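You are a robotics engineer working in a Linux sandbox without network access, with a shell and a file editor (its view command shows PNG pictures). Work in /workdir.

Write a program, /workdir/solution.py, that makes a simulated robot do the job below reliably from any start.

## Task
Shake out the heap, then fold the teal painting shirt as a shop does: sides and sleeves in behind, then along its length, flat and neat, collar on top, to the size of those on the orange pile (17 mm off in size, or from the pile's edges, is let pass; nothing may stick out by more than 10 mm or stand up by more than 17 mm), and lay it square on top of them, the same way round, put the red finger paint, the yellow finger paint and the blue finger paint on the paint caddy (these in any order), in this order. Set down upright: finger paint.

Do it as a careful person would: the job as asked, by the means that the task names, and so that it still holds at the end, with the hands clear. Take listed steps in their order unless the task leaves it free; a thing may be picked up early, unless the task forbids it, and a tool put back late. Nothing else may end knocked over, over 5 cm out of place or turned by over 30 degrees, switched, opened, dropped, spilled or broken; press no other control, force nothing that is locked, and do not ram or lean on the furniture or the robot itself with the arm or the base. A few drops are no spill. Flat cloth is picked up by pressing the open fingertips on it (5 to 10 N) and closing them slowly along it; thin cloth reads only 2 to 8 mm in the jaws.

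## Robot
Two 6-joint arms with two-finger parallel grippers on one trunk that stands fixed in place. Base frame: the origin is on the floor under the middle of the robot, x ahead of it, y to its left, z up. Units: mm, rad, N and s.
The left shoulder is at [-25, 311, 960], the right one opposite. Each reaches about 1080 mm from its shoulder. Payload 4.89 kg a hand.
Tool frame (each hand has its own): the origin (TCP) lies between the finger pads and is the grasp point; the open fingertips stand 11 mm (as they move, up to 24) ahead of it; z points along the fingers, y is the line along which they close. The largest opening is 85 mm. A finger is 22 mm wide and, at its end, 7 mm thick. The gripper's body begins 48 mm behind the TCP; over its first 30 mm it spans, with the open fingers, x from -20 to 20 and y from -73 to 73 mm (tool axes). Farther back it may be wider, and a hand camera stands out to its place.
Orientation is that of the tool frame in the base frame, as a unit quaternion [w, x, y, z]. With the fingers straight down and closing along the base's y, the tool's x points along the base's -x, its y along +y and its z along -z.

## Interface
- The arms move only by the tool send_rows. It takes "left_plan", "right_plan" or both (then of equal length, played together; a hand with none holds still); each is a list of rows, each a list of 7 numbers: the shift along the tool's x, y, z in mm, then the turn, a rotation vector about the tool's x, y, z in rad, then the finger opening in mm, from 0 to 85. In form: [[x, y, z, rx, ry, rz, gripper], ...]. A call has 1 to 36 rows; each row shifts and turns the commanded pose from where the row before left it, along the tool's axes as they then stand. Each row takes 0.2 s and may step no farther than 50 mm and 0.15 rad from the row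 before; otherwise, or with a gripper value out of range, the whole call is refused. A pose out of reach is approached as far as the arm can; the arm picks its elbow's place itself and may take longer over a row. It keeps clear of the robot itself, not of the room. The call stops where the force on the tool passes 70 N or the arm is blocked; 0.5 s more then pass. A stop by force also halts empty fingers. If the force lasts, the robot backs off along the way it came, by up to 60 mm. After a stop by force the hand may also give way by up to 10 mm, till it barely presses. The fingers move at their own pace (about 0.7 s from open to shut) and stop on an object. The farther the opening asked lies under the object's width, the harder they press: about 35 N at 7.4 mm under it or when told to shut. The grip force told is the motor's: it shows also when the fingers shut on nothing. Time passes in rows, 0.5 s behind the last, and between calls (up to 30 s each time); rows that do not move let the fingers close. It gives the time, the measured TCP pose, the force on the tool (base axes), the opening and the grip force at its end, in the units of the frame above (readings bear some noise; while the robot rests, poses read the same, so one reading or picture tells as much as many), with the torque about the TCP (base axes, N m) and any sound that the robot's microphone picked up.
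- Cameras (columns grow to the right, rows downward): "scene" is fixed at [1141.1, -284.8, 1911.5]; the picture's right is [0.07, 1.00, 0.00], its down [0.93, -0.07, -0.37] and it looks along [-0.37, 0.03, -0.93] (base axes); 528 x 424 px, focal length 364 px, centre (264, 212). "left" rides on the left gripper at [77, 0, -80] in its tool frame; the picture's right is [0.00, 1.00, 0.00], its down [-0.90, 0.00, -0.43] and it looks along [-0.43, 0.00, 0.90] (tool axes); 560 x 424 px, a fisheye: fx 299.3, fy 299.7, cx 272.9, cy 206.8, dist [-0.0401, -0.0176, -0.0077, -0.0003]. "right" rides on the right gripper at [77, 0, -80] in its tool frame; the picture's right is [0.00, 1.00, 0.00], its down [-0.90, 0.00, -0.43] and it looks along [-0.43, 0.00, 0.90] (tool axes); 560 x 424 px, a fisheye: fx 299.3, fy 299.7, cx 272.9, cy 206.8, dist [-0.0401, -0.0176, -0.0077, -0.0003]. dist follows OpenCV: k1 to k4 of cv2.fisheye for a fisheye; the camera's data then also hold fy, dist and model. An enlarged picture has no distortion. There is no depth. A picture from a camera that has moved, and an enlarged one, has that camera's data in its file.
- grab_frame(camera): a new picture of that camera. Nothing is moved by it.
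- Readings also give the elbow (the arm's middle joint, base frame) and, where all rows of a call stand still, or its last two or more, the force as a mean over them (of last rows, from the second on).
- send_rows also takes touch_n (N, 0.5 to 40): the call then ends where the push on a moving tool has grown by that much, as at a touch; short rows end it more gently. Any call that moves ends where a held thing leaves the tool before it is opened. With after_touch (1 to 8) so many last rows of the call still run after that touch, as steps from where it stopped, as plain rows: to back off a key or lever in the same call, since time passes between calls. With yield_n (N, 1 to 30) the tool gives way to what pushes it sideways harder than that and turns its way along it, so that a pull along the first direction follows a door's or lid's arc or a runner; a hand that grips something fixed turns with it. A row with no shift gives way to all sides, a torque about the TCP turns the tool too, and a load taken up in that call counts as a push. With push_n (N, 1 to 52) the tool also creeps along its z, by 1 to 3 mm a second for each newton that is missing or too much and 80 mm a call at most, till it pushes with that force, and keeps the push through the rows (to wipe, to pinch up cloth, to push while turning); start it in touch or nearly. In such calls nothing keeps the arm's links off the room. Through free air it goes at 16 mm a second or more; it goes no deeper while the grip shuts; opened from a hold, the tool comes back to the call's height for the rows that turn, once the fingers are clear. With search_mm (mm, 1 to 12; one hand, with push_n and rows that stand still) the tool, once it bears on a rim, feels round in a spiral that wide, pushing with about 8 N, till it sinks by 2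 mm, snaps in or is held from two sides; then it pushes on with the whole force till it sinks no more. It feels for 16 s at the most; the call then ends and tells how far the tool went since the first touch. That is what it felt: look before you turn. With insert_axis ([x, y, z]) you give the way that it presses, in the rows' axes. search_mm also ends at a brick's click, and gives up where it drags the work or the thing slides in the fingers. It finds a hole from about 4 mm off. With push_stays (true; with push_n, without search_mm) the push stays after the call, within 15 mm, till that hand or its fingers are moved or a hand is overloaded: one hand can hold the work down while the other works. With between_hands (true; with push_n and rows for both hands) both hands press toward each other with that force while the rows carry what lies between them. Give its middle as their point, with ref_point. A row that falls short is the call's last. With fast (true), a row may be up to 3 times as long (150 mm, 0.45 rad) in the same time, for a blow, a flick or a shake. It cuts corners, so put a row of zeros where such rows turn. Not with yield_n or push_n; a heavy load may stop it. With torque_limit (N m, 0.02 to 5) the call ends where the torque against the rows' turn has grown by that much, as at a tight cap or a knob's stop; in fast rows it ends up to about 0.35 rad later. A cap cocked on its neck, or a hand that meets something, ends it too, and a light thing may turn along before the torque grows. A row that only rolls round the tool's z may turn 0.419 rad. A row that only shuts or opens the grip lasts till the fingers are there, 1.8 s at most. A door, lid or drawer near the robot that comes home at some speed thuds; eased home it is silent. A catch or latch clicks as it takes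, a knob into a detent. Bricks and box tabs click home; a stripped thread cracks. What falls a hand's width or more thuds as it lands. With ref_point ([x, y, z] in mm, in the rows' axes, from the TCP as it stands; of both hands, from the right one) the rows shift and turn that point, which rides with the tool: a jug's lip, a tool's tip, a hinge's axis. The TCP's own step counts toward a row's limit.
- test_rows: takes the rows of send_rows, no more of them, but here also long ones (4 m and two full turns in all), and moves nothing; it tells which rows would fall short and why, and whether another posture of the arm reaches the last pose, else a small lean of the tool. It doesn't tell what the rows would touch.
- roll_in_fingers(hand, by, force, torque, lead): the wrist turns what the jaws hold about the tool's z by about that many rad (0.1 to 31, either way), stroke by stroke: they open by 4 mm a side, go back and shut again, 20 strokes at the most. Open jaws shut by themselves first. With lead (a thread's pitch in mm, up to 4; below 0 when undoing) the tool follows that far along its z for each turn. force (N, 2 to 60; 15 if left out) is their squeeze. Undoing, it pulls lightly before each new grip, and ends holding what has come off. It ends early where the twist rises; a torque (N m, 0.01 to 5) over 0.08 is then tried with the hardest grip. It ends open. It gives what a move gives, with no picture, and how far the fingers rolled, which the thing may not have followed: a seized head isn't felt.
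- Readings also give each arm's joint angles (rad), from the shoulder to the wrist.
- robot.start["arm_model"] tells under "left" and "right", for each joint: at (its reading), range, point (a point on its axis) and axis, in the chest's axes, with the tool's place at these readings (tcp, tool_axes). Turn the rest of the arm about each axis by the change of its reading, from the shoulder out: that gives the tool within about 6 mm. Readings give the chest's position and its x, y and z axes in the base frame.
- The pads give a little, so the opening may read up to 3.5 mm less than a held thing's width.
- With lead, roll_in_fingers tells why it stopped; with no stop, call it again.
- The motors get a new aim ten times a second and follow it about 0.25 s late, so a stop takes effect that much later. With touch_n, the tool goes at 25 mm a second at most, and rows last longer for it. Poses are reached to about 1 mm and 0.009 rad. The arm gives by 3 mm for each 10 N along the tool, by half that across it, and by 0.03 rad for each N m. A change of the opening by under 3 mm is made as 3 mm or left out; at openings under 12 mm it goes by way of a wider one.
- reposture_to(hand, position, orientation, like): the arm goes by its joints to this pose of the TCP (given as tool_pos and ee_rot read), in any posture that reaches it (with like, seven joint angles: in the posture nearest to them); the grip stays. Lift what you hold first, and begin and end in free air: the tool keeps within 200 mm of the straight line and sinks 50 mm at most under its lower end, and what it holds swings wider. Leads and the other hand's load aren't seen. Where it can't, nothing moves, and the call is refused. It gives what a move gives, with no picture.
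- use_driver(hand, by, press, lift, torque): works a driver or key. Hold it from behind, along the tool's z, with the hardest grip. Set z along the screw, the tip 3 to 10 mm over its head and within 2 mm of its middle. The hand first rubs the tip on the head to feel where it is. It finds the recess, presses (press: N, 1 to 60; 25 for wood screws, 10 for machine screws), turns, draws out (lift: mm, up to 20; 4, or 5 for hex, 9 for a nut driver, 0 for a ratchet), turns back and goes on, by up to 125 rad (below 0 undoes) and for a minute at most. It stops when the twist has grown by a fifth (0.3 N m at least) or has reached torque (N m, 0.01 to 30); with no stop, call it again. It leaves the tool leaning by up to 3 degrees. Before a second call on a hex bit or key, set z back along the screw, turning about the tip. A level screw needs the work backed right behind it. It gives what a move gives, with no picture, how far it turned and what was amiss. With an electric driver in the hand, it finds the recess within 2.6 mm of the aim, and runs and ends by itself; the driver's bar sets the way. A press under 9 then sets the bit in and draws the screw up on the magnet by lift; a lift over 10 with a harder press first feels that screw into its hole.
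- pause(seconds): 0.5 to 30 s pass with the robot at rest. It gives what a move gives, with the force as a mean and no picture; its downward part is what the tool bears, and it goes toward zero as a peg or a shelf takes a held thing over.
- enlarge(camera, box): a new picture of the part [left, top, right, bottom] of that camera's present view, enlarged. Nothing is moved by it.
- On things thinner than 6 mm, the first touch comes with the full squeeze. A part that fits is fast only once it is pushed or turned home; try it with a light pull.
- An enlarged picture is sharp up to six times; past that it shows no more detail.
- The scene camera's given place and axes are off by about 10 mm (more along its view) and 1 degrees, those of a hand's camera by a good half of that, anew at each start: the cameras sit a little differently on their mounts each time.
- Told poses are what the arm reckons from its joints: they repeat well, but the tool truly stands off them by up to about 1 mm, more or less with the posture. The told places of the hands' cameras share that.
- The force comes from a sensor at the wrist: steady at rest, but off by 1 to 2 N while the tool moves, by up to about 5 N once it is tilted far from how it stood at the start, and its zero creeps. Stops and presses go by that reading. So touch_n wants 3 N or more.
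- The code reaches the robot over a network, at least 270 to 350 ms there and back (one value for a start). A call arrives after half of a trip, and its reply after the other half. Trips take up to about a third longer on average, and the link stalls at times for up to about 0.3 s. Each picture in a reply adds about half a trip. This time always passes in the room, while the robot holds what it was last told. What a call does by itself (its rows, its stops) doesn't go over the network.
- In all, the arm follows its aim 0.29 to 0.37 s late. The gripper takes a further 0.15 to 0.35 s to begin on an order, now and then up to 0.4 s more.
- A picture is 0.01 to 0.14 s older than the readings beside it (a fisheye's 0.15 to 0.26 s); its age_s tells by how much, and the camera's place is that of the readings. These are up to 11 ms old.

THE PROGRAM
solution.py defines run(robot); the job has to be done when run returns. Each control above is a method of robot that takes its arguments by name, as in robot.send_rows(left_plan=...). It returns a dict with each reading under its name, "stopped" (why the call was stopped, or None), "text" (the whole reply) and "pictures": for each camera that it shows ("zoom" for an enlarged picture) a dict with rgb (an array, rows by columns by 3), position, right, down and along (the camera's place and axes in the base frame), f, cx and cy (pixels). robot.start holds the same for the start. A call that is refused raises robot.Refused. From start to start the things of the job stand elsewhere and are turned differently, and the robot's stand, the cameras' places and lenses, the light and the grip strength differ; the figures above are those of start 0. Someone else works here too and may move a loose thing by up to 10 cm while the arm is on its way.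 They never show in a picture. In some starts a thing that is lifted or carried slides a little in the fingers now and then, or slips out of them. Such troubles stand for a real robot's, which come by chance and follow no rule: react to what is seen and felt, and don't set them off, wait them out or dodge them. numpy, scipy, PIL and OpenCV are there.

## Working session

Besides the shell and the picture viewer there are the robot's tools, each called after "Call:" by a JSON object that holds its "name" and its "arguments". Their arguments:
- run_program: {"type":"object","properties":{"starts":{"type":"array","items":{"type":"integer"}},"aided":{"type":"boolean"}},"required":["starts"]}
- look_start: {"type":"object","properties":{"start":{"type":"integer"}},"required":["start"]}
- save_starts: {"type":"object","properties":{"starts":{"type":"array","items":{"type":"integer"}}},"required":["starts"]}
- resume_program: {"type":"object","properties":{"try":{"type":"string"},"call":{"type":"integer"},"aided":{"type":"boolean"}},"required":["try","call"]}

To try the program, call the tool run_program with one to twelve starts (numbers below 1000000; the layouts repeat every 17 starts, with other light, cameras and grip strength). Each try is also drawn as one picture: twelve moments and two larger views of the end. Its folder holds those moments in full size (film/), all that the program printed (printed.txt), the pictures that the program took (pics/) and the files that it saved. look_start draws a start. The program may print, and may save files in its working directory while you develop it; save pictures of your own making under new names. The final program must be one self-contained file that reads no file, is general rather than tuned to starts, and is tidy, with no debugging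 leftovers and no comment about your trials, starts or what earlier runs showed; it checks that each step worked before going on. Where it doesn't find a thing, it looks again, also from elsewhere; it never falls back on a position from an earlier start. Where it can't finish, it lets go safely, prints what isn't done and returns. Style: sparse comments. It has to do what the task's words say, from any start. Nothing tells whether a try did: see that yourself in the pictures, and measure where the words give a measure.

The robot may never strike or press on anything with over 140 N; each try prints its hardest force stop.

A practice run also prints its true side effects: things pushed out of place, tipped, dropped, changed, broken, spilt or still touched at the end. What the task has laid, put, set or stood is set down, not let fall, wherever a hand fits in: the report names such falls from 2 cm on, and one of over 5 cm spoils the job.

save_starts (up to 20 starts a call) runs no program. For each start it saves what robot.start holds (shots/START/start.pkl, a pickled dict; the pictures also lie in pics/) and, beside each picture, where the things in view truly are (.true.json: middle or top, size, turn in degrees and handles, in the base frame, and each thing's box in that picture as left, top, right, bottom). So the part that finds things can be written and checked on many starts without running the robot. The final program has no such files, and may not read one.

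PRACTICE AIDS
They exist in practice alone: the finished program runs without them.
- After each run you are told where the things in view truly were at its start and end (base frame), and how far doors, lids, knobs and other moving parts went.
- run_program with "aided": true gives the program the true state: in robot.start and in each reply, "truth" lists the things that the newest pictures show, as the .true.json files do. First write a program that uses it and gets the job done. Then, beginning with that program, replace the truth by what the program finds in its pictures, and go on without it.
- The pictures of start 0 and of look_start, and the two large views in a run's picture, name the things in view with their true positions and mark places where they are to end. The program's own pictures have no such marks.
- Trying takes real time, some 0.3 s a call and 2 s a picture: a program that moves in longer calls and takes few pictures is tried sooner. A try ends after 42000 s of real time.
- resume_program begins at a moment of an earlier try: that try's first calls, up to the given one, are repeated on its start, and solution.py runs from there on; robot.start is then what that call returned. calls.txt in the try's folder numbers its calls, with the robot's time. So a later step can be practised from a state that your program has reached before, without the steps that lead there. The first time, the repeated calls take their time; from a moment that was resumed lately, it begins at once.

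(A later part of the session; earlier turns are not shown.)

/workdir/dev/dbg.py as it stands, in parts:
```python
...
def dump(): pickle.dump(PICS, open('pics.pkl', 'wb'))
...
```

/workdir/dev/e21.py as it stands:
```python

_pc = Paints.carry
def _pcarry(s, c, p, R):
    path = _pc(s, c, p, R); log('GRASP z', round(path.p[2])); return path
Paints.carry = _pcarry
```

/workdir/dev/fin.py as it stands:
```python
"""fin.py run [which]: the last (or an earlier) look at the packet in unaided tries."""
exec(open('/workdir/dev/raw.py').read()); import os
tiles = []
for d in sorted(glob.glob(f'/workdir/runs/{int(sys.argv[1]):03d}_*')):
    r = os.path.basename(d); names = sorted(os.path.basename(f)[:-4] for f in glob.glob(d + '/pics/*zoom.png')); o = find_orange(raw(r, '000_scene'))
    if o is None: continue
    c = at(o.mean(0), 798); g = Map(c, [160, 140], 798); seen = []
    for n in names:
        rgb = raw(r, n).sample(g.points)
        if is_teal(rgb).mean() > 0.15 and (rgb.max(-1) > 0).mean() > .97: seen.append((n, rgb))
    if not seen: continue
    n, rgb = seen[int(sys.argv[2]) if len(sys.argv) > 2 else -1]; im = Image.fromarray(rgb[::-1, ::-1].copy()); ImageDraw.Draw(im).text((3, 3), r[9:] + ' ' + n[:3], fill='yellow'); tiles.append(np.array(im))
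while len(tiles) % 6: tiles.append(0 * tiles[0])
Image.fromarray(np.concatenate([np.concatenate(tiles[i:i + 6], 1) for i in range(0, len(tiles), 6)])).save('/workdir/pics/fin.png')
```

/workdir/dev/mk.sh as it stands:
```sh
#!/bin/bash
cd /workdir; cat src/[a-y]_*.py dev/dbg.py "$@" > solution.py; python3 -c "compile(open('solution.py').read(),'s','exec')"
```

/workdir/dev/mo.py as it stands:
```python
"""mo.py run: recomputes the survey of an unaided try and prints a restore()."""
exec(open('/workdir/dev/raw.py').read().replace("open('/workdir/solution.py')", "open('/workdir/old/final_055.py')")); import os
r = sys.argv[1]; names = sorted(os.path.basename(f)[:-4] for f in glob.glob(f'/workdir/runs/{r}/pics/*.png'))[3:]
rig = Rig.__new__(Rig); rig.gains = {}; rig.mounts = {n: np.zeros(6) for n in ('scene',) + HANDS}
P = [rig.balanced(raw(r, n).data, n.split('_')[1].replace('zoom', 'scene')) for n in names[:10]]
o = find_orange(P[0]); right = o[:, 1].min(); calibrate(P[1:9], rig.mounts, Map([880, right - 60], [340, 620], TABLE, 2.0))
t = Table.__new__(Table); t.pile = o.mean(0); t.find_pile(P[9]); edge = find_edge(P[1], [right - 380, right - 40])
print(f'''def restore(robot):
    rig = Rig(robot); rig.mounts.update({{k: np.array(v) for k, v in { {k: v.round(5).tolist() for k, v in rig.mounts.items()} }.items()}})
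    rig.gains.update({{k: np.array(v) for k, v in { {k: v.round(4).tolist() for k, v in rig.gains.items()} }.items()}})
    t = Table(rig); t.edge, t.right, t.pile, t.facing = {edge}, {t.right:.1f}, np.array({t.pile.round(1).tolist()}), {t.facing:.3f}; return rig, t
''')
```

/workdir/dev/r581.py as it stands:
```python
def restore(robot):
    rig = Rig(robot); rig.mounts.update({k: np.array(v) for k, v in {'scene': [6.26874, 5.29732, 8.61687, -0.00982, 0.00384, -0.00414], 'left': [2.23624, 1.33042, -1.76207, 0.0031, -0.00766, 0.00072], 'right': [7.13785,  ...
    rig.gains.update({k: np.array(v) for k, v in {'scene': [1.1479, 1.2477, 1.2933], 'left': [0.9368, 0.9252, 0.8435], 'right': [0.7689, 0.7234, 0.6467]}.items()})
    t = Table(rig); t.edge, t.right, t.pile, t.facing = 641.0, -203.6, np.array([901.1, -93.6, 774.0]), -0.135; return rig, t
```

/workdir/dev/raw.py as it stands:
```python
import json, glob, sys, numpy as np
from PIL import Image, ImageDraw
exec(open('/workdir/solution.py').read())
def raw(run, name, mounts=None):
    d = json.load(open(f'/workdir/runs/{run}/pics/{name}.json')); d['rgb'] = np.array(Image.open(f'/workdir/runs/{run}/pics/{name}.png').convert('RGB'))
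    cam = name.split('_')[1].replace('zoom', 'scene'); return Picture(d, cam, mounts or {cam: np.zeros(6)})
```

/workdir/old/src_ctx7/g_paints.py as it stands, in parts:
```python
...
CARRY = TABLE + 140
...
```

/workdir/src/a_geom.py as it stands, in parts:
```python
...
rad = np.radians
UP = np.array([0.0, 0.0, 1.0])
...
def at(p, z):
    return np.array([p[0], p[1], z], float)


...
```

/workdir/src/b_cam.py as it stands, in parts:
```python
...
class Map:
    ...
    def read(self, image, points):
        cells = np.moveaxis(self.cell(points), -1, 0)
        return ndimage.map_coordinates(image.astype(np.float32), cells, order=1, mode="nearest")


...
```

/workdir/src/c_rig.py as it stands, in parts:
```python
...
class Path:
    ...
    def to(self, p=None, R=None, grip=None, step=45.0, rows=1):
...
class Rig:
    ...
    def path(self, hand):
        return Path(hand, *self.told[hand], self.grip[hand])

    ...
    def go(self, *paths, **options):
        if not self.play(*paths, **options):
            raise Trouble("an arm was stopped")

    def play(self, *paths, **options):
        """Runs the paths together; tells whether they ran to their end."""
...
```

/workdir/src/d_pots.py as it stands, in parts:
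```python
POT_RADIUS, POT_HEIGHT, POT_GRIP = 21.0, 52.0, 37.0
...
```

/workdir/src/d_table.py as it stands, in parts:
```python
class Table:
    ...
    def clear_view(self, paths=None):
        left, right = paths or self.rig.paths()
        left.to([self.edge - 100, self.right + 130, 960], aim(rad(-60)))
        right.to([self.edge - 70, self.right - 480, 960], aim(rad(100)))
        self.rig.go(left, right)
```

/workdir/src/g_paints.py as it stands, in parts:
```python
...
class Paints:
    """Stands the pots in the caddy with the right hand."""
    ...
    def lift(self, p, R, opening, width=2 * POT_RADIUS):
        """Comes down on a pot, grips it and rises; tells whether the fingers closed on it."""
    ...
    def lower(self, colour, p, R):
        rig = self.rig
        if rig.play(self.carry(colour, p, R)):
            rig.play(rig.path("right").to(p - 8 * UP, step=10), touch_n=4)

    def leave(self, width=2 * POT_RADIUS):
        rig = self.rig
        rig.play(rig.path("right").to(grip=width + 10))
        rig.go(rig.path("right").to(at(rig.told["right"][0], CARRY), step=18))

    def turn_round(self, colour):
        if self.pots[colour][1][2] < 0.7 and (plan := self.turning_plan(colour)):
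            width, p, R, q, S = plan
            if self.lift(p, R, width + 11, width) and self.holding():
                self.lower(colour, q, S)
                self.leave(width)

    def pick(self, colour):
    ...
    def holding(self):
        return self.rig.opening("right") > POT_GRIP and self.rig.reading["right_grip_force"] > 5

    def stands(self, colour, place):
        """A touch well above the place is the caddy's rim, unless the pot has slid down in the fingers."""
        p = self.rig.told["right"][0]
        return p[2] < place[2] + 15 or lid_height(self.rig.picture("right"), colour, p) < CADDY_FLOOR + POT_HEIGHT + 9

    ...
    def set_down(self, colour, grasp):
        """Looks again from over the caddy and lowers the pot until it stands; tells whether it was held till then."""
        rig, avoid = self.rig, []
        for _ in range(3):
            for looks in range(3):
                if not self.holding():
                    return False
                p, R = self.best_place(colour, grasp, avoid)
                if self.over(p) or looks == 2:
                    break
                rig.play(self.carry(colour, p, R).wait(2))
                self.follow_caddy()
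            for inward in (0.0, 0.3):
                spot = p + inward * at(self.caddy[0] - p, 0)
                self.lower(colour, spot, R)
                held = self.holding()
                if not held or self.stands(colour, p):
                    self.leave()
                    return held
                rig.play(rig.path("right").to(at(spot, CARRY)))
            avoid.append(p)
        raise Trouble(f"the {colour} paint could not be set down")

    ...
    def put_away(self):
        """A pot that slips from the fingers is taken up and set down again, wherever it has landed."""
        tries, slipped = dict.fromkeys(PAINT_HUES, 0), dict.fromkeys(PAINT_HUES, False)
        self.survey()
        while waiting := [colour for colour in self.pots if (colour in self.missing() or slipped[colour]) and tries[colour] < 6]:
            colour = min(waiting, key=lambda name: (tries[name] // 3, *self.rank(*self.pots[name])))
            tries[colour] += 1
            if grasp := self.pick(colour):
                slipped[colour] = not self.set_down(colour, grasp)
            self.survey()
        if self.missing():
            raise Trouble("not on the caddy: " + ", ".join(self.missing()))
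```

Call:
{"name": "run_program", "arguments": {"starts": [590,591,592,593,594,595,596,597,598,599,600,601]}}

```text
start 590: the program ran to its end; ended at 315 s after 122 calls; force stops 0; side effects: none; picture: runs/060_start590/film.png
truly, at the start (base frame, mm): teal painting shirt middle [799.0, 245.0, 772.0], its own corners (two of the hem, then the upper outer ends) [[714.0, 229.0, 742.0], [791.0, 249.0, 741.0], [847.0, 146.0, 741.0], [742.0, 318.0, 741.0]], the middle of its top edge [889.0, 217.0, 742.0], 21% lying open; finger paint middle [727.0, -703.0, 772.0], turned -71.0 degrees; paint caddy middle [907.0, -658.0, 761.0], turned -124.0 degrees; finger paint middle [742.0, -774.0, 772.0], turned 54.0 degrees; finger paint middle [672.0, -764.0, 772.0], turned -71.0 degrees; folded painting shirt middle [866.0, -46.0, 771.0], turned -85.0 degrees; folded painting shirt middle [880.0, -50.0, 750.0], turned -88.0 degrees
truly, at the end (base frame, mm): teal painting shirt middle [852.0, -38.0, 799.0], its own corners (two of the hem, then the upper outer ends) [[904.0, 0.0, 802.0], [909.0, -37.0, 796.0], [913.0, -7.0, 796.0], [920.0, -69.0, 797.0]], the middle of its top edge [963.0, -20.0, 783.0], 27% lying open; finger paint middle [919.0, -696.0, 778.0], turned -72.0 degrees; paint caddy middle [908.0, -658.0, 761.0], turned -124.0 degrees; finger paint middle [948.0, -649.0, 774.0], turned 28.0 degrees; finger paint middle [905.0, -616.0, 777.0], turned -55.0 degrees; paint board middle [778.0, -729.0, 743.0], turned -71.0 degrees; folded painting shirt middle [861.0, -43.0, 771.0], turned -86.0 degrees; folded painting shirt middle [875.0, -49.0, 750.0], turned -89.0 degrees
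The folded shirt measures 233 x 202 mm and lies within 11 mm of the pile's edges.
All steps are done.

start 591: the program ran to its end; ended at 305 s after 124 calls; force stops 0; side effects: none; picture: runs/060_start591/film.png
truly, at the start (base frame, mm): teal painting shirt middle [854.0, 490.0, 772.0], its own corners (two of the hem, then the upper outer ends) [[768.0, 479.0, 742.0], [846.0, 494.0, 741.0], [897.0, 388.0, 741.0], [801.0, 566.0, 741.0]], the middle of its top edge [942.0, 457.0, 742.0], 20% lying open; finger paint middle [808.0, -417.0, 772.0], turned -67.0 degrees; paint caddy middle [1007.0, -501.0, 759.0], turned 119.0 degrees; finger paint middle [836.0, -497.0, 772.0], turned -67.0 degrees; finger paint middle [758.0, -482.0, 772.0], turned -67.0 degrees; paint board middle [861.0, -441.0, 743.0], turned -67.0 degrees
truly, at the end (base frame, mm): teal painting shirt middle [880.0, 236.0, 799.0], its own corners (two of the hem, then the upper outer ends) [[933.0, 261.0, 803.0], [952.0, 169.0, 805.0], [939.0, 276.0, 806.0], [942.0, 204.0, 810.0]], the middle of its top edge [980.0, 256.0, 788.0], 26% lying open; finger paint middle [1023.0, -465.0, 777.0], turned -71.0 degrees; paint caddy middle [1007.0, -501.0, 759.0], turned 119.0 degrees; finger paint middle [1044.0, -511.0, 773.0], turned -70.0 degrees; finger paint middle [1003.0, -544.0, 773.0], turned -70.0 degrees; paint board middle [861.0, -441.0, 743.0], turned -67.0 degrees; folded painting shirt middle [883.0, 233.0, 771.0], turned -85.0 degrees; folded painting shirt middle [897.0, 229.0, 750.0], turned -87.0 degrees
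The folded shirt measures 225 x 194 mm and lies within 6 mm of the pile's edges.
All steps are done.

start 592: the program ran to its end; ended at 325 s after 122 calls; force stops 0; side effects: none; picture: runs/060_start592/film.png
truly, at the start (base frame, mm): teal painting shirt middle [787.0, 341.0, 772.0], its own corners (two of the hem, then the upper outer ends) [[703.0, 322.0, 742.0], [779.0, 344.0, 741.0], [839.0, 243.0, 741.0], [728.0, 412.0, 741.0]], the middle of its top edge [878.0, 316.0, 742.0], 21% lying open; finger paint middle [757.0, -604.0, 772.0], turned 29.0 degrees; paint caddy middle [925.0, -622.0, 761.0], turned -106.0 degrees; finger paint middle [756.0, -699.0, 772.0], turned -81.0 degrees; finger paint middle [683.0, -666.0, 772.0], turned -81.0 degrees
truly, at the end (base frame, mm): teal painting shirt middle [880.0, 73.0, 797.0], its own corners (two of the hem, then the upper outer ends) [[962.0, 104.0, 799.0], [953.0, 19.0, 790.0], [949.0, 104.0, 795.0], [927.0, 22.0, 808.0]], the middle of its top edge [985.0, 62.0, 784.0], 26% lying open; finger paint middle [942.0, -658.0, 777.0], turned 30.0 degrees; paint caddy middle [925.0, -622.0, 761.0], turned -107.0 degrees; finger paint middle [958.0, -601.0, 777.0], turned -67.0 degrees; finger paint middle [890.0, -641.0, 777.0], turned -66.0 degrees; paint board middle [794.0, -650.0, 743.0], turned -81.0 degrees; folded painting shirt middle [886.0, 71.0, 771.0], turned -104.0 degrees
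The folded shirt measures 229 x 191 mm and lies within 6 mm of the pile's edges.
All steps are done.

start 593: the program ran to its end; ended at 301 s after 113 calls; force stops 0; side effects: none; picture: runs/060_start593/film.png
truly, at the start (base frame, mm): teal painting shirt middle [824.0, 398.0, 772.0], its own corners (two of the hem, then the upper outer ends) [[738.0, 386.0, 742.0], [816.0, 403.0, 741.0], [869.0, 298.0, 741.0], [769.0, 474.0, 741.0]], the middle of its top edge [913.0, 368.0, 742.0], 21% lying open; finger paint middle [788.0, -582.0, 772.0], turned -61.0 degrees; paint caddy middle [913.0, -561.0, 761.0], turned -61.0 degrees; finger paint middle [819.0, -640.0, 772.0], turned -115.0 degrees; finger paint middle [744.0, -651.0, 772.0], turned -61.0 degrees; paint board middle [843.0, -599.0, 743.0], turned -61.0 degrees
truly, at the end (base frame, mm): teal painting shirt middle [924.0, 113.0, 795.0], its own corners (two of the hem, then the upper outer ends) [[995.0, 160.0, 803.0], [1013.0, 96.0, 790.0], [986.0, 152.0, 793.0], [973.0, 70.0, 806.0]], the middle of its top edge [1032.0, 114.0, 783.0], 27% lying open; finger paint middle [924.0, -522.0, 777.0], turned -52.0 degrees; paint caddy middle [913.0, -561.0, 761.0], turned -61.0 degrees; finger paint middle [951.0, -576.0, 777.0], turned -109.0 degrees; finger paint middle [905.0, -600.0, 777.0], turned -89.0 degrees; paint board middle [843.0, -599.0, 743.0], turned -61.0 degrees; folded painting shirt middle [928.0, 112.0, 771.0], turned -91.0 degrees; folded painting shirt middle [939.0, 103.0, 750.0], turned -93.0 degrees
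The folded shirt measures 235 x 200 mm and lies within 11 mm of the pile's edges.
All steps are done.

start 594: the program ran to its end; ended at 289 s after 115 calls; force stops 0; side effects: none; picture: runs/060_start594/film.png
truly, at the start (base frame, mm): teal painting shirt middle [788.0, 496.0, 772.0], its own corners (two of the hem, then the upper outer ends) [[703.0, 483.0, 742.0], [780.0, 500.0, 741.0], [833.0, 395.0, 741.0], [733.0, 571.0, 741.0]], the middle of its top edge [877.0, 465.0, 742.0], 20% lying open; finger paint middle [869.0, -434.0, 772.0], turned -81.0 degrees; paint caddy middle [958.0, -512.0, 761.0], turned -107.0 degrees; finger paint middle [826.0, -516.0, 772.0], turned -107.0 degrees; finger paint middle [751.0, -435.0, 772.0], turned -127.0 degrees; paint board middle [881.0, -489.0, 743.0], turned -107.0 degrees
truly, at the end (base frame, mm): teal painting shirt middle [942.0, 223.0, 796.0], its own corners (two of the hem, then the upper outer ends) [[999.0, 246.0, 798.0], [999.0, 155.0, 798.0], [994.0, 246.0, 808.0], [983.0, 172.0, 803.0]], the middle of its top edge [1046.0, 206.0, 783.0], 27% lying open; finger paint middle [978.0, -550.0, 777.0], turned -95.0 degrees; paint caddy middle [958.0, -512.0, 761.0], turned -107.0 degrees; finger paint middle [992.0, -491.0, 777.0], turned -107.0 degrees; finger paint middle [923.0, -532.0, 777.0], turned -128.0 degrees; paint board middle [881.0, -489.0, 743.0], turned -107.0 degrees; folded painting shirt middle [945.0, 218.0, 771.0], turned -106.0 degrees
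The folded shirt measures 234 x 191 mm and lies within 9 mm of the pile's edges.
All steps are done.

start 595: the program ran to its end; ended at 232 s after 85 calls; force stops 0; side effects: none; picture: runs/060_start595/film.png
truly, at the start (base frame, mm): teal painting shirt middle [737.0, 237.0, 772.0], its own corners (two of the hem, then the upper outer ends) [[652.0, 223.0, 742.0], [729.0, 241.0, 741.0], [783.0, 137.0, 741.0], [681.0, 311.0, 741.0]], the middle of its top edge [826.0, 207.0, 742.0], 21% lying open; finger paint middle [767.0, -667.0, 772.0], turned -73.0 degrees; paint caddy middle [957.0, -681.0, 761.0], turned 20.0 degrees; finger paint middle [787.0, -749.0, 772.0], turned -73.0 degrees; finger paint middle [666.0, -760.0, 769.0], turned -111.0 degrees; folded painting shirt middle [891.0, -37.0, 771.0], turned -90.0 degrees; folded painting shirt middle [902.0, -45.0, 750.0], turned -92.0 degrees
truly, at the end (base frame, mm): teal painting shirt middle [881.0, -32.0, 795.0], its own corners (two of the hem, then the upper outer ends) [[959.0, 12.0, 796.0], [966.0, -57.0, 792.0], [939.0, 9.0, 796.0], [938.0, -72.0, 801.0]], the middle of its top edge [985.0, -22.0, 783.0], 27% lying open; finger paint middle [767.0, -667.0, 772.0], turned -73.0 degrees; paint caddy middle [957.0, -681.0, 761.0], turned 20.0 degrees; finger paint middle [789.0, -755.0, 772.0], turned -59.0 degrees; finger paint middle [666.0, -760.0, 769.0], turned -111.0 degrees; paint board middle [817.0, -695.0, 743.0], turned -73.0 degrees
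The folded shirt measures 230 x 191 mm and lies within 8 mm of the pile's edges.
Stopped: an arm was stopped. Not done: put the paints on the caddy.

start 596: the program ran to its end; ended at 305 s after 117 calls; force stops 0; side effects: none; picture: runs/060_start596/film.png
truly, at the start (base frame, mm): teal painting shirt middle [866.0, 495.0, 772.0], its own corners (two of the hem, then the upper outer ends) [[781.0, 479.0, 742.0], [858.0, 499.0, 741.0], [914.0, 396.0, 741.0], [809.0, 568.0, 741.0]], the middle of its top edge [956.0, 467.0, 742.0], 20% lying open; finger paint middle [833.0, -443.0, 772.0], turned -97.0 degrees; paint caddy middle [1002.0, -512.0, 761.0], turned -17.0 degrees; finger paint middle [825.0, -535.0, 772.0], turned -80.0 degrees; finger paint middle [757.0, -474.0, 772.0], turned -97.0 degrees; folded painting shirt middle [926.0, 199.0, 771.0], turned -89.0 degrees; folded painting shirt middle [937.0, 191.0, 750.0], turned -92.0 degrees
truly, at the end (base frame, mm): teal painting shirt middle [921.0, 201.0, 798.0], its own corners (two of the hem, then the upper outer ends) [[1002.0, 242.0, 799.0], [998.0, 189.0, 794.0], [975.0, 261.0, 804.0], [985.0, 169.0, 809.0]], the middle of its top edge [1009.0, 200.0, 783.0], 24% lying open; finger paint middle [969.0, -529.0, 777.0], turned -155.0 degrees; paint caddy middle [1002.0, -512.0, 761.0], turned -17.0 degrees; finger paint middle [1036.0, -496.0, 777.0], turned -60.0 degrees; finger paint middle [1021.0, -546.0, 777.0], turned -91.0 degrees; paint board middle [868.0, -489.0, 743.0], turned -97.0 degrees; folded painting shirt middle [926.0, 199.0, 771.0], turned -89.0 degrees; folded painting shirt middle [937.0, 191.0, 750.0], turned -92.0 degrees
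The folded shirt measures 222 x 184 mm and lies within 6 mm of the pile's edges.
All steps are done.

start 597: the program ran to its end; ended at 290 s after 114 calls; force stops 0; side effects: none; picture: runs/060_start597/film.png
truly, at the start (base frame, mm): teal painting shirt middle [747.0, 443.0, 772.0], its own corners (two of the hem, then the upper outer ends) [[660.0, 436.0, 742.0], [739.0, 448.0, 741.0], [785.0, 340.0, 741.0], [697.0, 522.0, 741.0]], the middle of its top edge [833.0, 407.0, 742.0], 21% lying open; finger paint middle [770.0, -502.0, 772.0], turned -99.0 degrees; paint caddy middle [947.0, -587.0, 761.0], turned -26.0 degrees; finger paint middle [768.0, -584.0, 772.0], turned 72.0 degrees; finger paint middle [692.0, -531.0, 772.0], turned -99.0 degrees
truly, at the end (base frame, mm): teal painting shirt middle [901.0, 176.0, 798.0], its own corners (two of the hem, then the upper outer ends) [[950.0, 199.0, 801.0], [974.0, 135.0, 801.0], [955.0, 226.0, 803.0], [966.0, 150.0, 804.0]], the middle of its top edge [1008.0, 193.0, 783.0], 27% lying open; finger paint middle [970.0, -624.0, 775.0], turned -101.0 degrees; paint caddy middle [949.0, -588.0, 761.0], turned -26.0 degrees; finger paint middle [987.0, -574.0, 774.0], turned 71.0 degrees; finger paint middle [938.0, -550.0, 778.0], turned -92.0 degrees; paint board middle [803.0, -550.0, 743.0], turned -99.0 degrees
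The folded shirt measures 231 x 193 mm and lies within 8 mm of the pile's edges.
All steps are done.

start 598: the program ran to its end; ended at 298 s after 118 calls; force stops 0; side effects: none; picture: runs/060_start598/film.png
truly, at the start (base frame, mm): teal painting shirt middle [861.0, 192.0, 772.0], its own corners (two of the hem, then the upper outer ends) [[777.0, 173.0, 742.0], [853.0, 195.0, 741.0], [914.0, 95.0, 741.0], [801.0, 263.0, 741.0]], the middle of its top edge [952.0, 168.0, 742.0], 20% lying open; finger paint middle [779.0, -731.0, 772.0], turned -67.0 degrees; paint caddy middle [933.0, -715.0, 761.0], turned 94.0 degrees; finger paint middle [807.0, -811.0, 772.0], turned -67.0 degrees; finger paint middle [726.0, -816.0, 772.0], turned 31.0 degrees; folded painting shirt middle [901.0, -95.0, 771.0], turned -97.0 degrees
truly, at the end (base frame, mm): teal painting shirt middle [893.0, -90.0, 799.0], its own corners (two of the hem, then the upper outer ends) [[957.0, -67.0, 797.0], [941.0, -165.0, 799.0], [946.0, -53.0, 806.0], [953.0, -135.0, 800.0]], the middle of its top edge [997.0, -106.0, 783.0], 25% lying open; finger paint middle [963.0, -740.0, 777.0], turned -105.0 degrees; paint caddy middle [933.0, -715.0, 761.0], turned 94.0 degrees; finger paint middle [960.0, -685.0, 777.0], turned -48.0 degrees; finger paint middle [909.0, -746.0, 777.0], turned 40.0 degrees; paint board middle [833.0, -754.0, 743.0], turned -67.0 degrees; folded painting shirt middle [900.0, -95.0, 771.0], turned -97.0 degrees; folded painting shirt middle [909.0, -111.0, 750.0], turned -100.0 degrees
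The folded shirt measures 226 x 194 mm and lies within 7 mm of the pile's edges.
All steps are done.

start 599: the program ran to its end; ended at 300 s after 115 calls; force stops 0; side effects: none; picture: runs/060_start599/film.png
truly, at the start (base frame, mm): teal painting shirt middle [735.0, 435.0, 772.0], its own corners (two of the hem, then the upper outer ends) [[650.0, 420.0, 742.0], [727.0, 438.0, 741.0], [783.0, 335.0, 741.0], [678.0, 509.0, 741.0]], the middle of its top edge [824.0, 406.0, 742.0], 21% lying open; finger paint middle [741.0, -501.0, 772.0], turned -84.0 degrees; paint caddy middle [944.0, -533.0, 760.0], turned 70.0 degrees; finger paint middle [744.0, -585.0, 772.0], turned -84.0 degrees; finger paint middle [673.0, -548.0, 772.0], turned -84.0 degrees
truly, at the end (base frame, mm): teal painting shirt middle [916.0, 179.0, 797.0], its own corners (two of the hem, then the upper outer ends) [[983.0, 243.0, 797.0], [1006.0, 166.0, 795.0], [942.0, 219.0, 804.0], [975.0, 145.0, 797.0]], the middle of its top edge [1019.0, 189.0, 783.0], 26% lying open; finger paint middle [962.0, -570.0, 776.0], turned -87.0 degrees; paint caddy middle [944.0, -533.0, 760.0], turned 70.0 degrees; finger paint middle [978.0, -515.0, 774.0], turned -74.0 degrees; finger paint middle [909.0, -551.0, 779.0], turned -70.0 degrees; paint board middle [785.0, -539.0, 743.0], turned -84.0 degrees
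The folded shirt measures 228 x 191 mm and lies within 5 mm of the pile's edges.
All steps are done.

start 600: the program ran to its end; ended at 300 s after 114 calls; force stops 0; side effects: none; picture: runs/060_start600/film.png
truly, at the start (base frame, mm): teal painting shirt middle [789.0, 138.0, 772.0], its own corners (two of the hem, then the upper outer ends) [[702.0, 131.0, 742.0], [781.0, 143.0, 741.0], [828.0, 35.0, 741.0], [738.0, 217.0, 741.0]], the middle of its top edge [876.0, 103.0, 742.0], 21% lying open; finger paint middle [776.0, -796.0, 772.0], turned -80.0 degrees; paint caddy middle [929.0, -868.0, 761.0], turned -69.0 degrees; finger paint middle [773.0, -866.0, 772.0], turned -163.0 degrees; finger paint middle [595.0, -793.0, 759.0], turned 88.0 degrees; folded painting shirt middle [837.0, -130.0, 771.0], turned -61.0 degrees; folded painting shirt middle [849.0, -136.0, 750.0], turned -64.0 degrees
truly, at the end (base frame, mm): teal painting shirt middle [831.0, -133.0, 798.0], its own corners (two of the hem, then the upper outer ends) [[887.0, -73.0, 807.0], [934.0, -128.0, 785.0], [863.0, -98.0, 801.0], [893.0, -147.0, 809.0]], the middle of its top edge [912.0, -74.0, 783.0], 26% lying open; finger paint middle [945.0, -832.0, 777.0], turned -135.0 degrees; paint caddy middle [929.0, -868.0, 761.0], turned -69.0 degrees; finger paint middle [906.0, -908.0, 777.0], turned 152.0 degrees; finger paint middle [969.0, -886.0, 777.0], turned -101.0 degrees; paint board middle [796.0, -838.0, 743.0], turned -97.0 degrees; folded painting shirt middle [833.0, -131.0, 771.0], turned -61.0 degrees; folded painting shirt middle [846.0, -136.0, 750.0], turned -64.0 degrees
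The folded shirt measures 226 x 191 mm and lies within 2 mm of the pile's edges.
All steps are done.

start 601: the program ran to its end; ended at 307 s after 117 calls; force stops 0; side effects: none; picture: runs/060_start601/film.png
truly, at the start (base frame, mm): teal painting shirt middle [748.0, 143.0, 772.0], its own corners (two of the hem, then the upper outer ends) [[663.0, 130.0, 742.0], [740.0, 147.0, 741.0], [793.0, 42.0, 741.0], [694.0, 218.0, 741.0]], the middle of its top edge [837.0, 112.0, 742.0], 20% lying open; finger paint middle [736.0, -816.0, 772.0], turned -80.0 degrees; paint caddy middle [917.0, -851.0, 761.0], turned 50.0 degrees; finger paint middle [746.0, -899.0, 772.0], turned -80.0 degrees; finger paint middle [643.0, -857.0, 772.0], turned -31.0 degrees; folded painting shirt middle [897.0, -111.0, 771.0], turned -79.0 degrees
truly, at the end (base frame, mm): teal painting shirt middle [893.0, -111.0, 797.0], its own corners (two of the hem, then the upper outer ends) [[957.0, -50.0, 799.0], [977.0, -124.0, 793.0], [958.0, -67.0, 790.0], [952.0, -140.0, 804.0]], the middle of its top edge [996.0, -80.0, 787.0], 27% lying open; finger paint middle [958.0, -845.0, 777.0], turned -179.0 degrees; paint caddy middle [917.0, -851.0, 761.0], turned 50.0 degrees; finger paint middle [923.0, -892.0, 777.0], turned -151.0 degrees; finger paint middle [917.0, -812.0, 777.0], turned -13.0 degrees; paint board middle [783.0, -850.0, 743.0], turned -80.0 degrees; folded painting shirt middle [897.0, -111.0, 771.0], turned -79.0 degrees
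The folded shirt measures 232 x 208 mm and lies within 11 mm of the pile's edges.
That is not as neat as was asked.
All steps are done.
```

```bash
cd /workdir; tail -18 runs/060_start595/calls.txt | tr '\n' ';'; echo; ls runs/060_start595/pics/*.png | tail -6 | xargs -n1 basename | tr '\n' ' '; ls runs/060_start595/film; python3 dev/mo.py 060_start595 > dev/r595.py; cat dev/r595.py | tail -3
```

```text
68 182.9 s send_rows;69 190.1 s send_rows;70 194.8 s send_rows;71 195.3 s enlarge;72 203.4 s send_rows;73 203.8 s enlarge;74 205.2 s send_rows;75 205.5 s enlarge;76 211.8 s send_rows;77 212.2 s grab_frame;78 215.2 s send_rows;79 218.0 s send_rows;80 220.2 s send_rows;81 221.6 s send_rows;82 222.4 s send_rows;83 226.9 s send_rows;84 229.4 s send_rows;85 232.1 s send_rows;
083_zoom.png 084_zoom.png 094_zoom.png 097_zoom.png 099_zoom.png 101_right.png 00_0s.png
01_14s.png
02_21s.png
03_43s.png
04_64s.png
05_81s.png
06_94s.png
07_126s.png
08_151s.png
09_177s.png
10_203s.png
11_232s.png
    rig.gains.update({k: np.array(v) for k, v in {'scene': [0.9368, 0.9784, 1.0899], 'left': [0.9939, 1.0149, 0.97], 'right': [0.7212, 0.6904, 0.6783]}.items()})
    t = Table(rig); t.edge, t.right, t.pile, t.facing = 590.0, -135.0, np.array([891.8, -36.0, 774.0]), -0.005; return rig, t
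```

View /workdir/runs/060_start595/film.png

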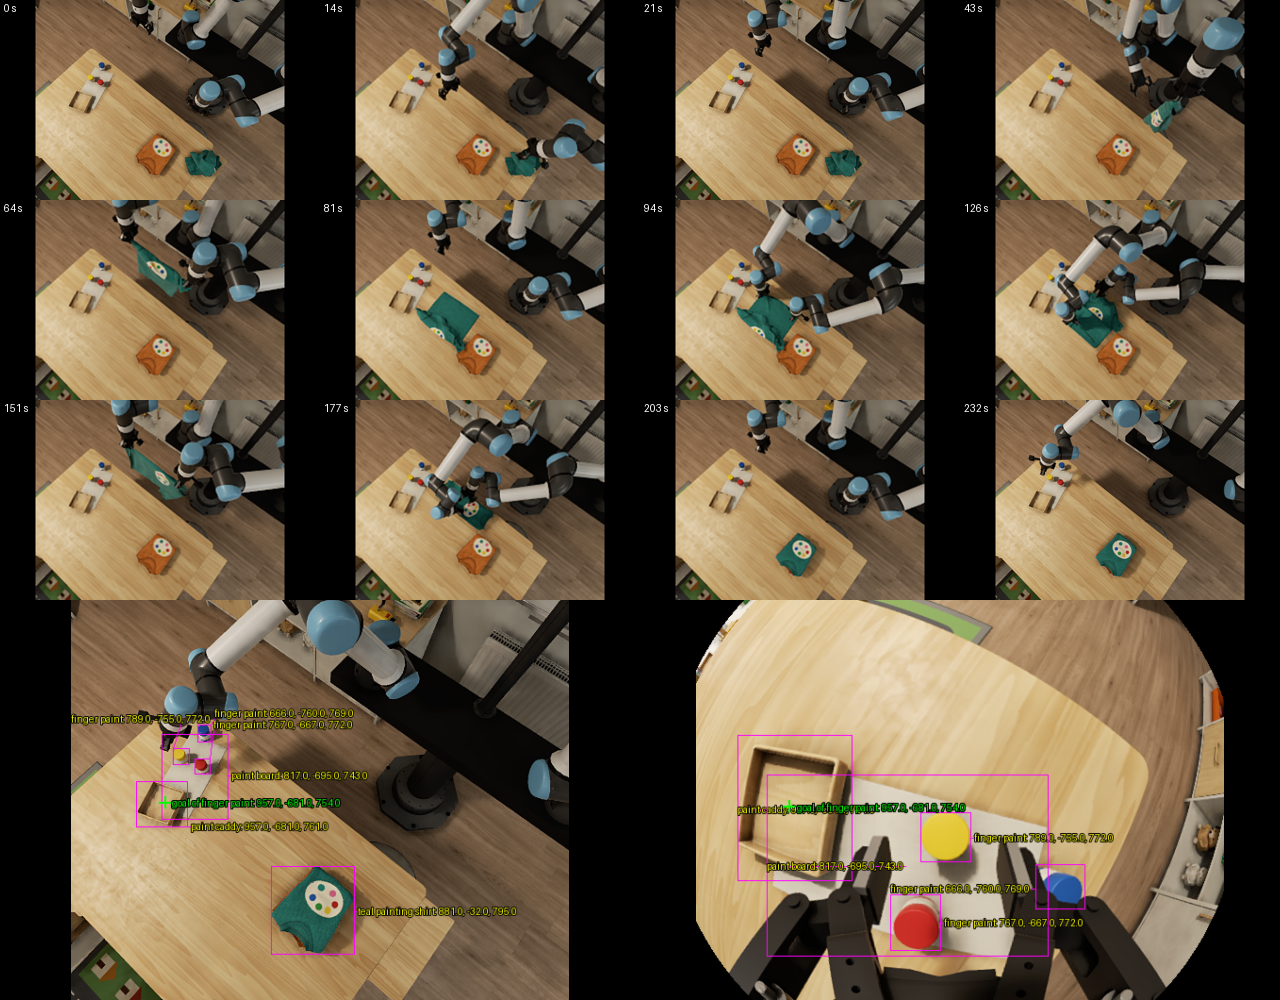

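```bash
cd /workdir && python3 - <<'E'
def rep(f,a,b):
    s=open(f).read(); assert s.count(a)==1,(a,s.count(a)); open(f,'w').write(s.replace(a,b))
f='src/g_paints.py'
rep(f,'''        rig.go(rig.path("right").to(at(rig.told["right"][0], CARRY), step=18))
''','''        rig.play(rig.path("right").to(at(rig.told["right"][0], CARRY + 2), step=18))
''')
rep(f,'''            if self.lift(p, R, width + 11, width) and self.holding():
                self.lower(colour, q, S)
                self.leave(width)
''','''            if self.lift(p, R, width + 11, width) and self.holding():
                self.lower(colour, q, S)
            self.leave(width)
''')
rep(f,'''                held = self.holding()
                if not held or self.stands(colour, p):
                    self.leave()
                    return held
''','''                if not self.holding() or self.stands(colour, p):
                    return self.holding()
''')
rep(f,'''                slipped[colour] = not self.set_down(colour, grasp)
''','''                slipped[colour] = not self.set_down(colour, grasp)
                self.leave()
''')
E
cat > dev/x10.py <<'E'

def run(robot):
    rig, t = restore(robot); rig.grip['right'] = POT_GRIP; TAG[0] = 'start'
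    print(robot.start.get('stopped'), robot.start['right_opening'], robot.start['right_grip_force'], robot.start['right_tool_pos'])
    try:
        t.clear_view()
    except Trouble as e: print(e, rig.reading['stopped'])
    finally: dump()
E
dev/mk.sh dev/r595.py dev/x10.py; python3 dev/fin.py 060
```

```text
(no output)
```

Call:
{"name": "resume_program", "arguments": {"try": "060_start595", "call": 81}}

```text
start 595: the program ran to its end; ended at 223 s after 2 calls; force stops 0; side effects: none; picture: runs/061_start595/film.png
truly, at the start (base frame, mm): teal painting shirt middle [737.0, 237.0, 772.0], its own corners (two of the hem, then the upper outer ends) [[652.0, 223.0, 742.0], [729.0, 241.0, 741.0], [783.0, 137.0, 741.0], [681.0, 311.0, 741.0]], the middle of its top edge [826.0, 207.0, 742.0], 21% lying open; finger paint middle [767.0, -667.0, 772.0], turned -73.0 degrees; paint caddy middle [957.0, -681.0, 761.0], turned 20.0 degrees; finger paint middle [787.0, -749.0, 772.0], turned -73.0 degrees; finger paint middle [666.0, -760.0, 769.0], turned -111.0 degrees; folded painting shirt middle [891.0, -37.0, 771.0], turned -90.0 degrees; folded painting shirt middle [902.0, -45.0, 750.0], turned -92.0 degrees
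truly, at the end (base frame, mm): teal painting shirt middle [881.0, -32.0, 795.0], its own corners (two of the hem, then the upper outer ends) [[959.0, 12.0, 796.0], [966.0, -57.0, 792.0], [939.0, 9.0, 796.0], [938.0, -72.0, 801.0]], the middle of its top edge [985.0, -22.0, 783.0], 27% lying open; finger paint middle [767.0, -667.0, 772.0], turned -73.0 degrees; paint caddy middle [957.0, -681.0, 761.0], turned 20.0 degrees; finger paint middle [789.0, -754.0, 772.0], turned -59.0 degrees; finger paint middle [666.0, -760.0, 769.0], turned -111.0 degrees; paint board middle [817.0, -695.0, 743.0], turned -73.0 degrees; folded painting shirt middle [888.0, -36.0, 771.0], turned -90.0 degrees
None 35.3 0.2 [785.5, -746.9, 848.3]
an arm was stopped stopped in row 1 (right hand): the held thing left the tool; the commanded pose is now the measured one
```

View /workdir/pics/fin.png

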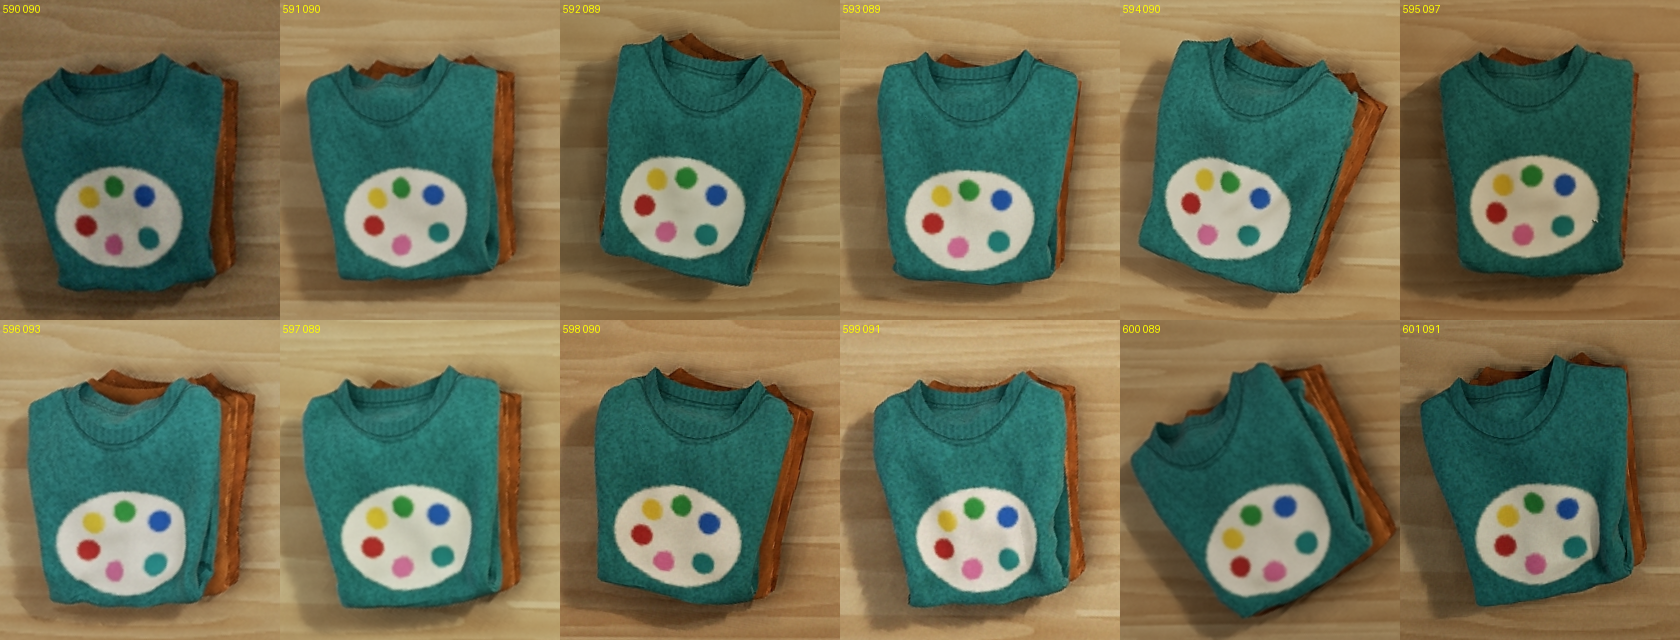

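```bash
cd /workdir && sed -i 's/CARRY + 2), step=18/CARRY), step=18/' src/g_paints.py && cat > dev/x10.py <<'E'

def run(robot):
    rig, t = restore(robot); rig.grip['right'] = POT_GRIP; TAG[0] = 'start'
    try:
        P = Paints(rig, t); print(P.set_down('yellow', (0.5, np.pi, 0.0))); P.leave(); P.put_away(); print('all in')
    except Trouble as e: print(e, rig.reading['stopped'])
    finally: dump()
E
dev/mk.sh dev/r595.py dev/e21.py dev/x10.py
python3 - <<'E'
import glob,re,collections,numpy as np
D=collections.defaultdict(list)
for f in sorted(glob.glob('/workdir/runs/0[56]*/printed.txt')):
    r,s=map(int,re.search(r'(\d+)_start(\d+)',f).groups())
    m=re.search(r'measures (\d+) x (\d+) mm and lies within (\d+)',open(f).read())
    if m and r>=52: D[s%17].append(tuple(map(int,m.groups())))
for k in sorted(D): print(k,[w for l,w,o in D[k]], round(np.mean([w for l,w,o in D[k]])), [l for l,w,o in D[k]], [o for l,w,o in D[k]])
A=np.array(sum(D.values(),[])); print(len(A),A.mean(0),A.std(0))
E
```

```text
0 [199, 201, 187, 192, 191] 194 [229, 230, 225, 230, 230] [8, 9, 3, 5, 8]
1 [197, 195, 182, 193, 184] 190 [231, 220, 225, 219, 222] [7, 11, 5, 11, 6]
2 [201, 195, 184, 193] 193 [223, 225, 225, 231] [16, 7, 8, 8]
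3 [195, 182, 181, 194] 188 [232, 234, 228, 226] [10, 10, 4, 7]
4 [187, 191, 186, 189, 191] 189 [221, 219, 227, 224, 228] [6, 11, 9, 6, 5]
5 [196, 199, 205, 191] 198 [235, 227, 232, 226] [12, 5, 10, 2]
6 [189, 191, 190, 197, 200, 208] 196 [233, 227, 229, 230, 232, 232] [4, 7, 11, 16, 6, 11]
7 [184, 187, 190, 190, 185] 187 [224, 224, 218, 235, 226] [10, 6, 14, 6, 7]
8 [203, 189, 189] 194 [234, 231, 224] [8, 9, 7]
9 [201, 189, 196] 195 [231, 229, 232] [12, 6, 6]
10 [187, 196, 183, 193] 190 [226, 224, 220, 229] [4, 13, 8, 4]
11 [199, 197, 188, 200] 196 [223, 225, 231, 231] [13, 16, 1, 10]
12 [201, 201, 190, 202] 198 [230, 226, 232, 233] [7, 8, 5, 11]
13 [199, 188, 197, 194] 194 [223, 220, 223, 225] [9, 7, 9, 6]
14 [187, 182, 191] 187 [229, 228, 229] [12, 4, 6]
15 [187, 198, 200] 195 [223, 225, 235] [4, 6, 11]
16 [209, 189, 188, 192, 201, 191] 195 [227, 216, 229, 229, 228, 234] [16, 14, 8, 3, 7, 9]
72 [227.33333333 192.90277778   8.13888889] [4.45034331 6.48322563 3.42095485]
```

Call:
{"name": "resume_program", "arguments": {"try": "060_start595", "call": 81}}

```text
start 595: the program crashed; ended at 222 s after 1 calls; force stops 0; side effects: paint tub yellow is still touched; picture: runs/062_start595/film.png
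truly, at the start (base frame, mm): teal painting shirt middle [737.0, 237.0, 772.0], its own corners (two of the hem, then the upper outer ends) [[652.0, 223.0, 742.0], [729.0, 241.0, 741.0], [783.0, 137.0, 741.0], [681.0, 311.0, 741.0]], the middle of its top edge [826.0, 207.0, 742.0], 21% lying open; finger paint middle [767.0, -667.0, 772.0], turned -73.0 degrees; paint caddy middle [957.0, -681.0, 761.0], turned 20.0 degrees; finger paint middle [787.0, -749.0, 772.0], turned -73.0 degrees; finger paint middle [666.0, -760.0, 769.0], turned -111.0 degrees; folded painting shirt middle [891.0, -37.0, 771.0], turned -90.0 degrees; folded painting shirt middle [902.0, -45.0, 750.0], turned -92.0 degrees
truly, at the end (base frame, mm): teal painting shirt middle [881.0, -32.0, 795.0], its own corners (two of the hem, then the upper outer ends) [[959.0, 12.0, 796.0], [966.0, -57.0, 792.0], [939.0, 9.0, 796.0], [938.0, -72.0, 801.0]], the middle of its top edge [985.0, -22.0, 783.0], 27% lying open; finger paint middle [767.0, -667.0, 772.0], turned -73.0 degrees; paint caddy middle [957.0, -681.0, 761.0], turned 20.0 degrees; finger paint middle [786.0, -749.0, 821.0], turned -73.0 degrees; finger paint middle [666.0, -760.0, 769.0], turned -111.0 degrees; paint board middle [817.0, -695.0, 743.0], turned -73.0 degrees; folded painting shirt middle [888.0, -36.0, 771.0], turned -90.0 degrees
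Traceback (most recent call last):
  File "solution.py", line 1620, in run
    P = Paints(rig, t); print(P.set_down('yellow', (0.5, np.pi, 0.0))); P.leave(); P.put_away(); print('all in')
                              ~~~~~~~~~~^^^^^^^^^^^^^^^^^^^^^^^^^^^^^
  File "solution.py", line 1478, in set_down
    p, R = self.best_place(colour, grasp, avoid)
           ~~~~~~~~~~~~~~~^^^^^^^^^^^^^^^^^^^^^^
  File "solution.py", line 1464, in best_place
    places = self.places(colour, grasp, avoid) or self.places(colour, grasp)
             ~~~~~~~~~~~^^^^^^^^^^^^^^^^^^^^^^
  File "solution.py", line 1346, in places
    slot = at(self.caddy[0] + rz(self.caddy[1]) @ offset, CADDY_FLOOR + POT_HEIGHT / 2)
              ~~~~~~~~~~^^^
TypeError: 'NoneType' object is not subscriptable
```

```bash
cd /workdir && cat > dev/x10.py <<'E'

def run(robot):
    rig, t = restore(robot); rig.grip['right'] = POT_GRIP; TAG[0] = 'start'; print(robot.start['right_opening'], robot.start['right_grip_force'])
    try:
        P = Paints(rig, t); P.caddy = np.array([957, -681, 776.]), rad(20); P.view = t.overview
        P.pots = dict(blue=(np.array([666, -760, 769.]), UP), red=(np.array([767, -667, 772.]), UP), yellow=(np.array([787, -749, 772.]), UP))
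        print(P.set_down('yellow', (rad(30), np.pi, 0.0))); P.leave(); P.put_away(); print('all in')
    except Trouble as e: print(e, rig.reading['stopped'])
    finally: dump()
E
dev/mk.sh dev/r595.py dev/e21.py dev/x10.py
```

```text
(no output)
```

Call:
{"name": "resume_program", "arguments": {"try": "060_start595", "call": 81}}

```text
start 595: the program ran to its end; ended at 308 s after 40 calls; force stops 0; side effects: none; picture: runs/063_start595/film.png
truly, at the start (base frame, mm): teal painting shirt middle [737.0, 237.0, 772.0], its own corners (two of the hem, then the upper outer ends) [[652.0, 223.0, 742.0], [729.0, 241.0, 741.0], [783.0, 137.0, 741.0], [681.0, 311.0, 741.0]], the middle of its top edge [826.0, 207.0, 742.0], 21% lying open; finger paint middle [767.0, -667.0, 772.0], turned -73.0 degrees; paint caddy middle [957.0, -681.0, 761.0], turned 20.0 degrees; finger paint middle [787.0, -749.0, 772.0], turned -73.0 degrees; finger paint middle [666.0, -760.0, 769.0], turned -111.0 degrees; folded painting shirt middle [891.0, -37.0, 771.0], turned -90.0 degrees; folded painting shirt middle [902.0, -45.0, 750.0], turned -92.0 degrees
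truly, at the end (base frame, mm): teal painting shirt middle [881.0, -32.0, 795.0], its own corners (two of the hem, then the upper outer ends) [[959.0, 12.0, 796.0], [966.0, -57.0, 792.0], [939.0, 9.0, 796.0], [938.0, -72.0, 801.0]], the middle of its top edge [985.0, -22.0, 783.0], 27% lying open; finger paint middle [975.0, -645.0, 777.0], turned -59.0 degrees; paint caddy middle [957.0, -681.0, 761.0], turned 20.0 degrees; finger paint middle [995.0, -698.0, 777.0], turned -64.0 degrees; finger paint middle [946.0, -715.0, 777.0], turned -95.0 degrees; paint board middle [817.0, -695.0, 743.0], turned -73.0 degrees; folded painting shirt middle [888.0, -36.0, 771.0], turned -90.0 degrees
41.7 17.6
True
all in
```

```bash
cd /workdir && head -14 runs/063_start595/log.txt | cut -c1-170
```

```text
GRASP z 848
2 send r2 t=225.1 |r[994,-696,849]F[3,0,-1]o41.7g18
GRASP z 848
5 send r2 t=228.4 |r[993,-696,849]F[3,0,-1]o41.7g18
6 send r2 t=231.5 stopped in row 6 (right hand): the force on the tool changed by as muc|r[994,-696,804]F[3,0,1]o41.7g19
7 send r1 t=233.0 |r[994,-696,804]F[3,0,0]o52.4g0
8 send r1 t=235.1 |r[993,-697,884]F[2,0,-1]o52.4g0
9 send r2 t=238.2 |l[490,-5,960]F[0,0,0]o20.4g0|r[520,-614,959]F[0,-1,0]o52.4g0
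11 send r3 t=244.6 |r[765,-663,883]F[2,0,0]o66.4g0
13 send r1 t=247.9 |r[765,-666,842]F[2,0,0]o66.4g0
14 send r1 t=250.6 |r[765,-666,797]F[2,0,0]o66.4g0
15 send r1 t=252.6 |r[765,-666,797]F[2,0,0]o41.7g19
16 send r1 t=253.9 |r[765,-666,847]F[2,0,-1]o41.7g19
GRASP z 847
```

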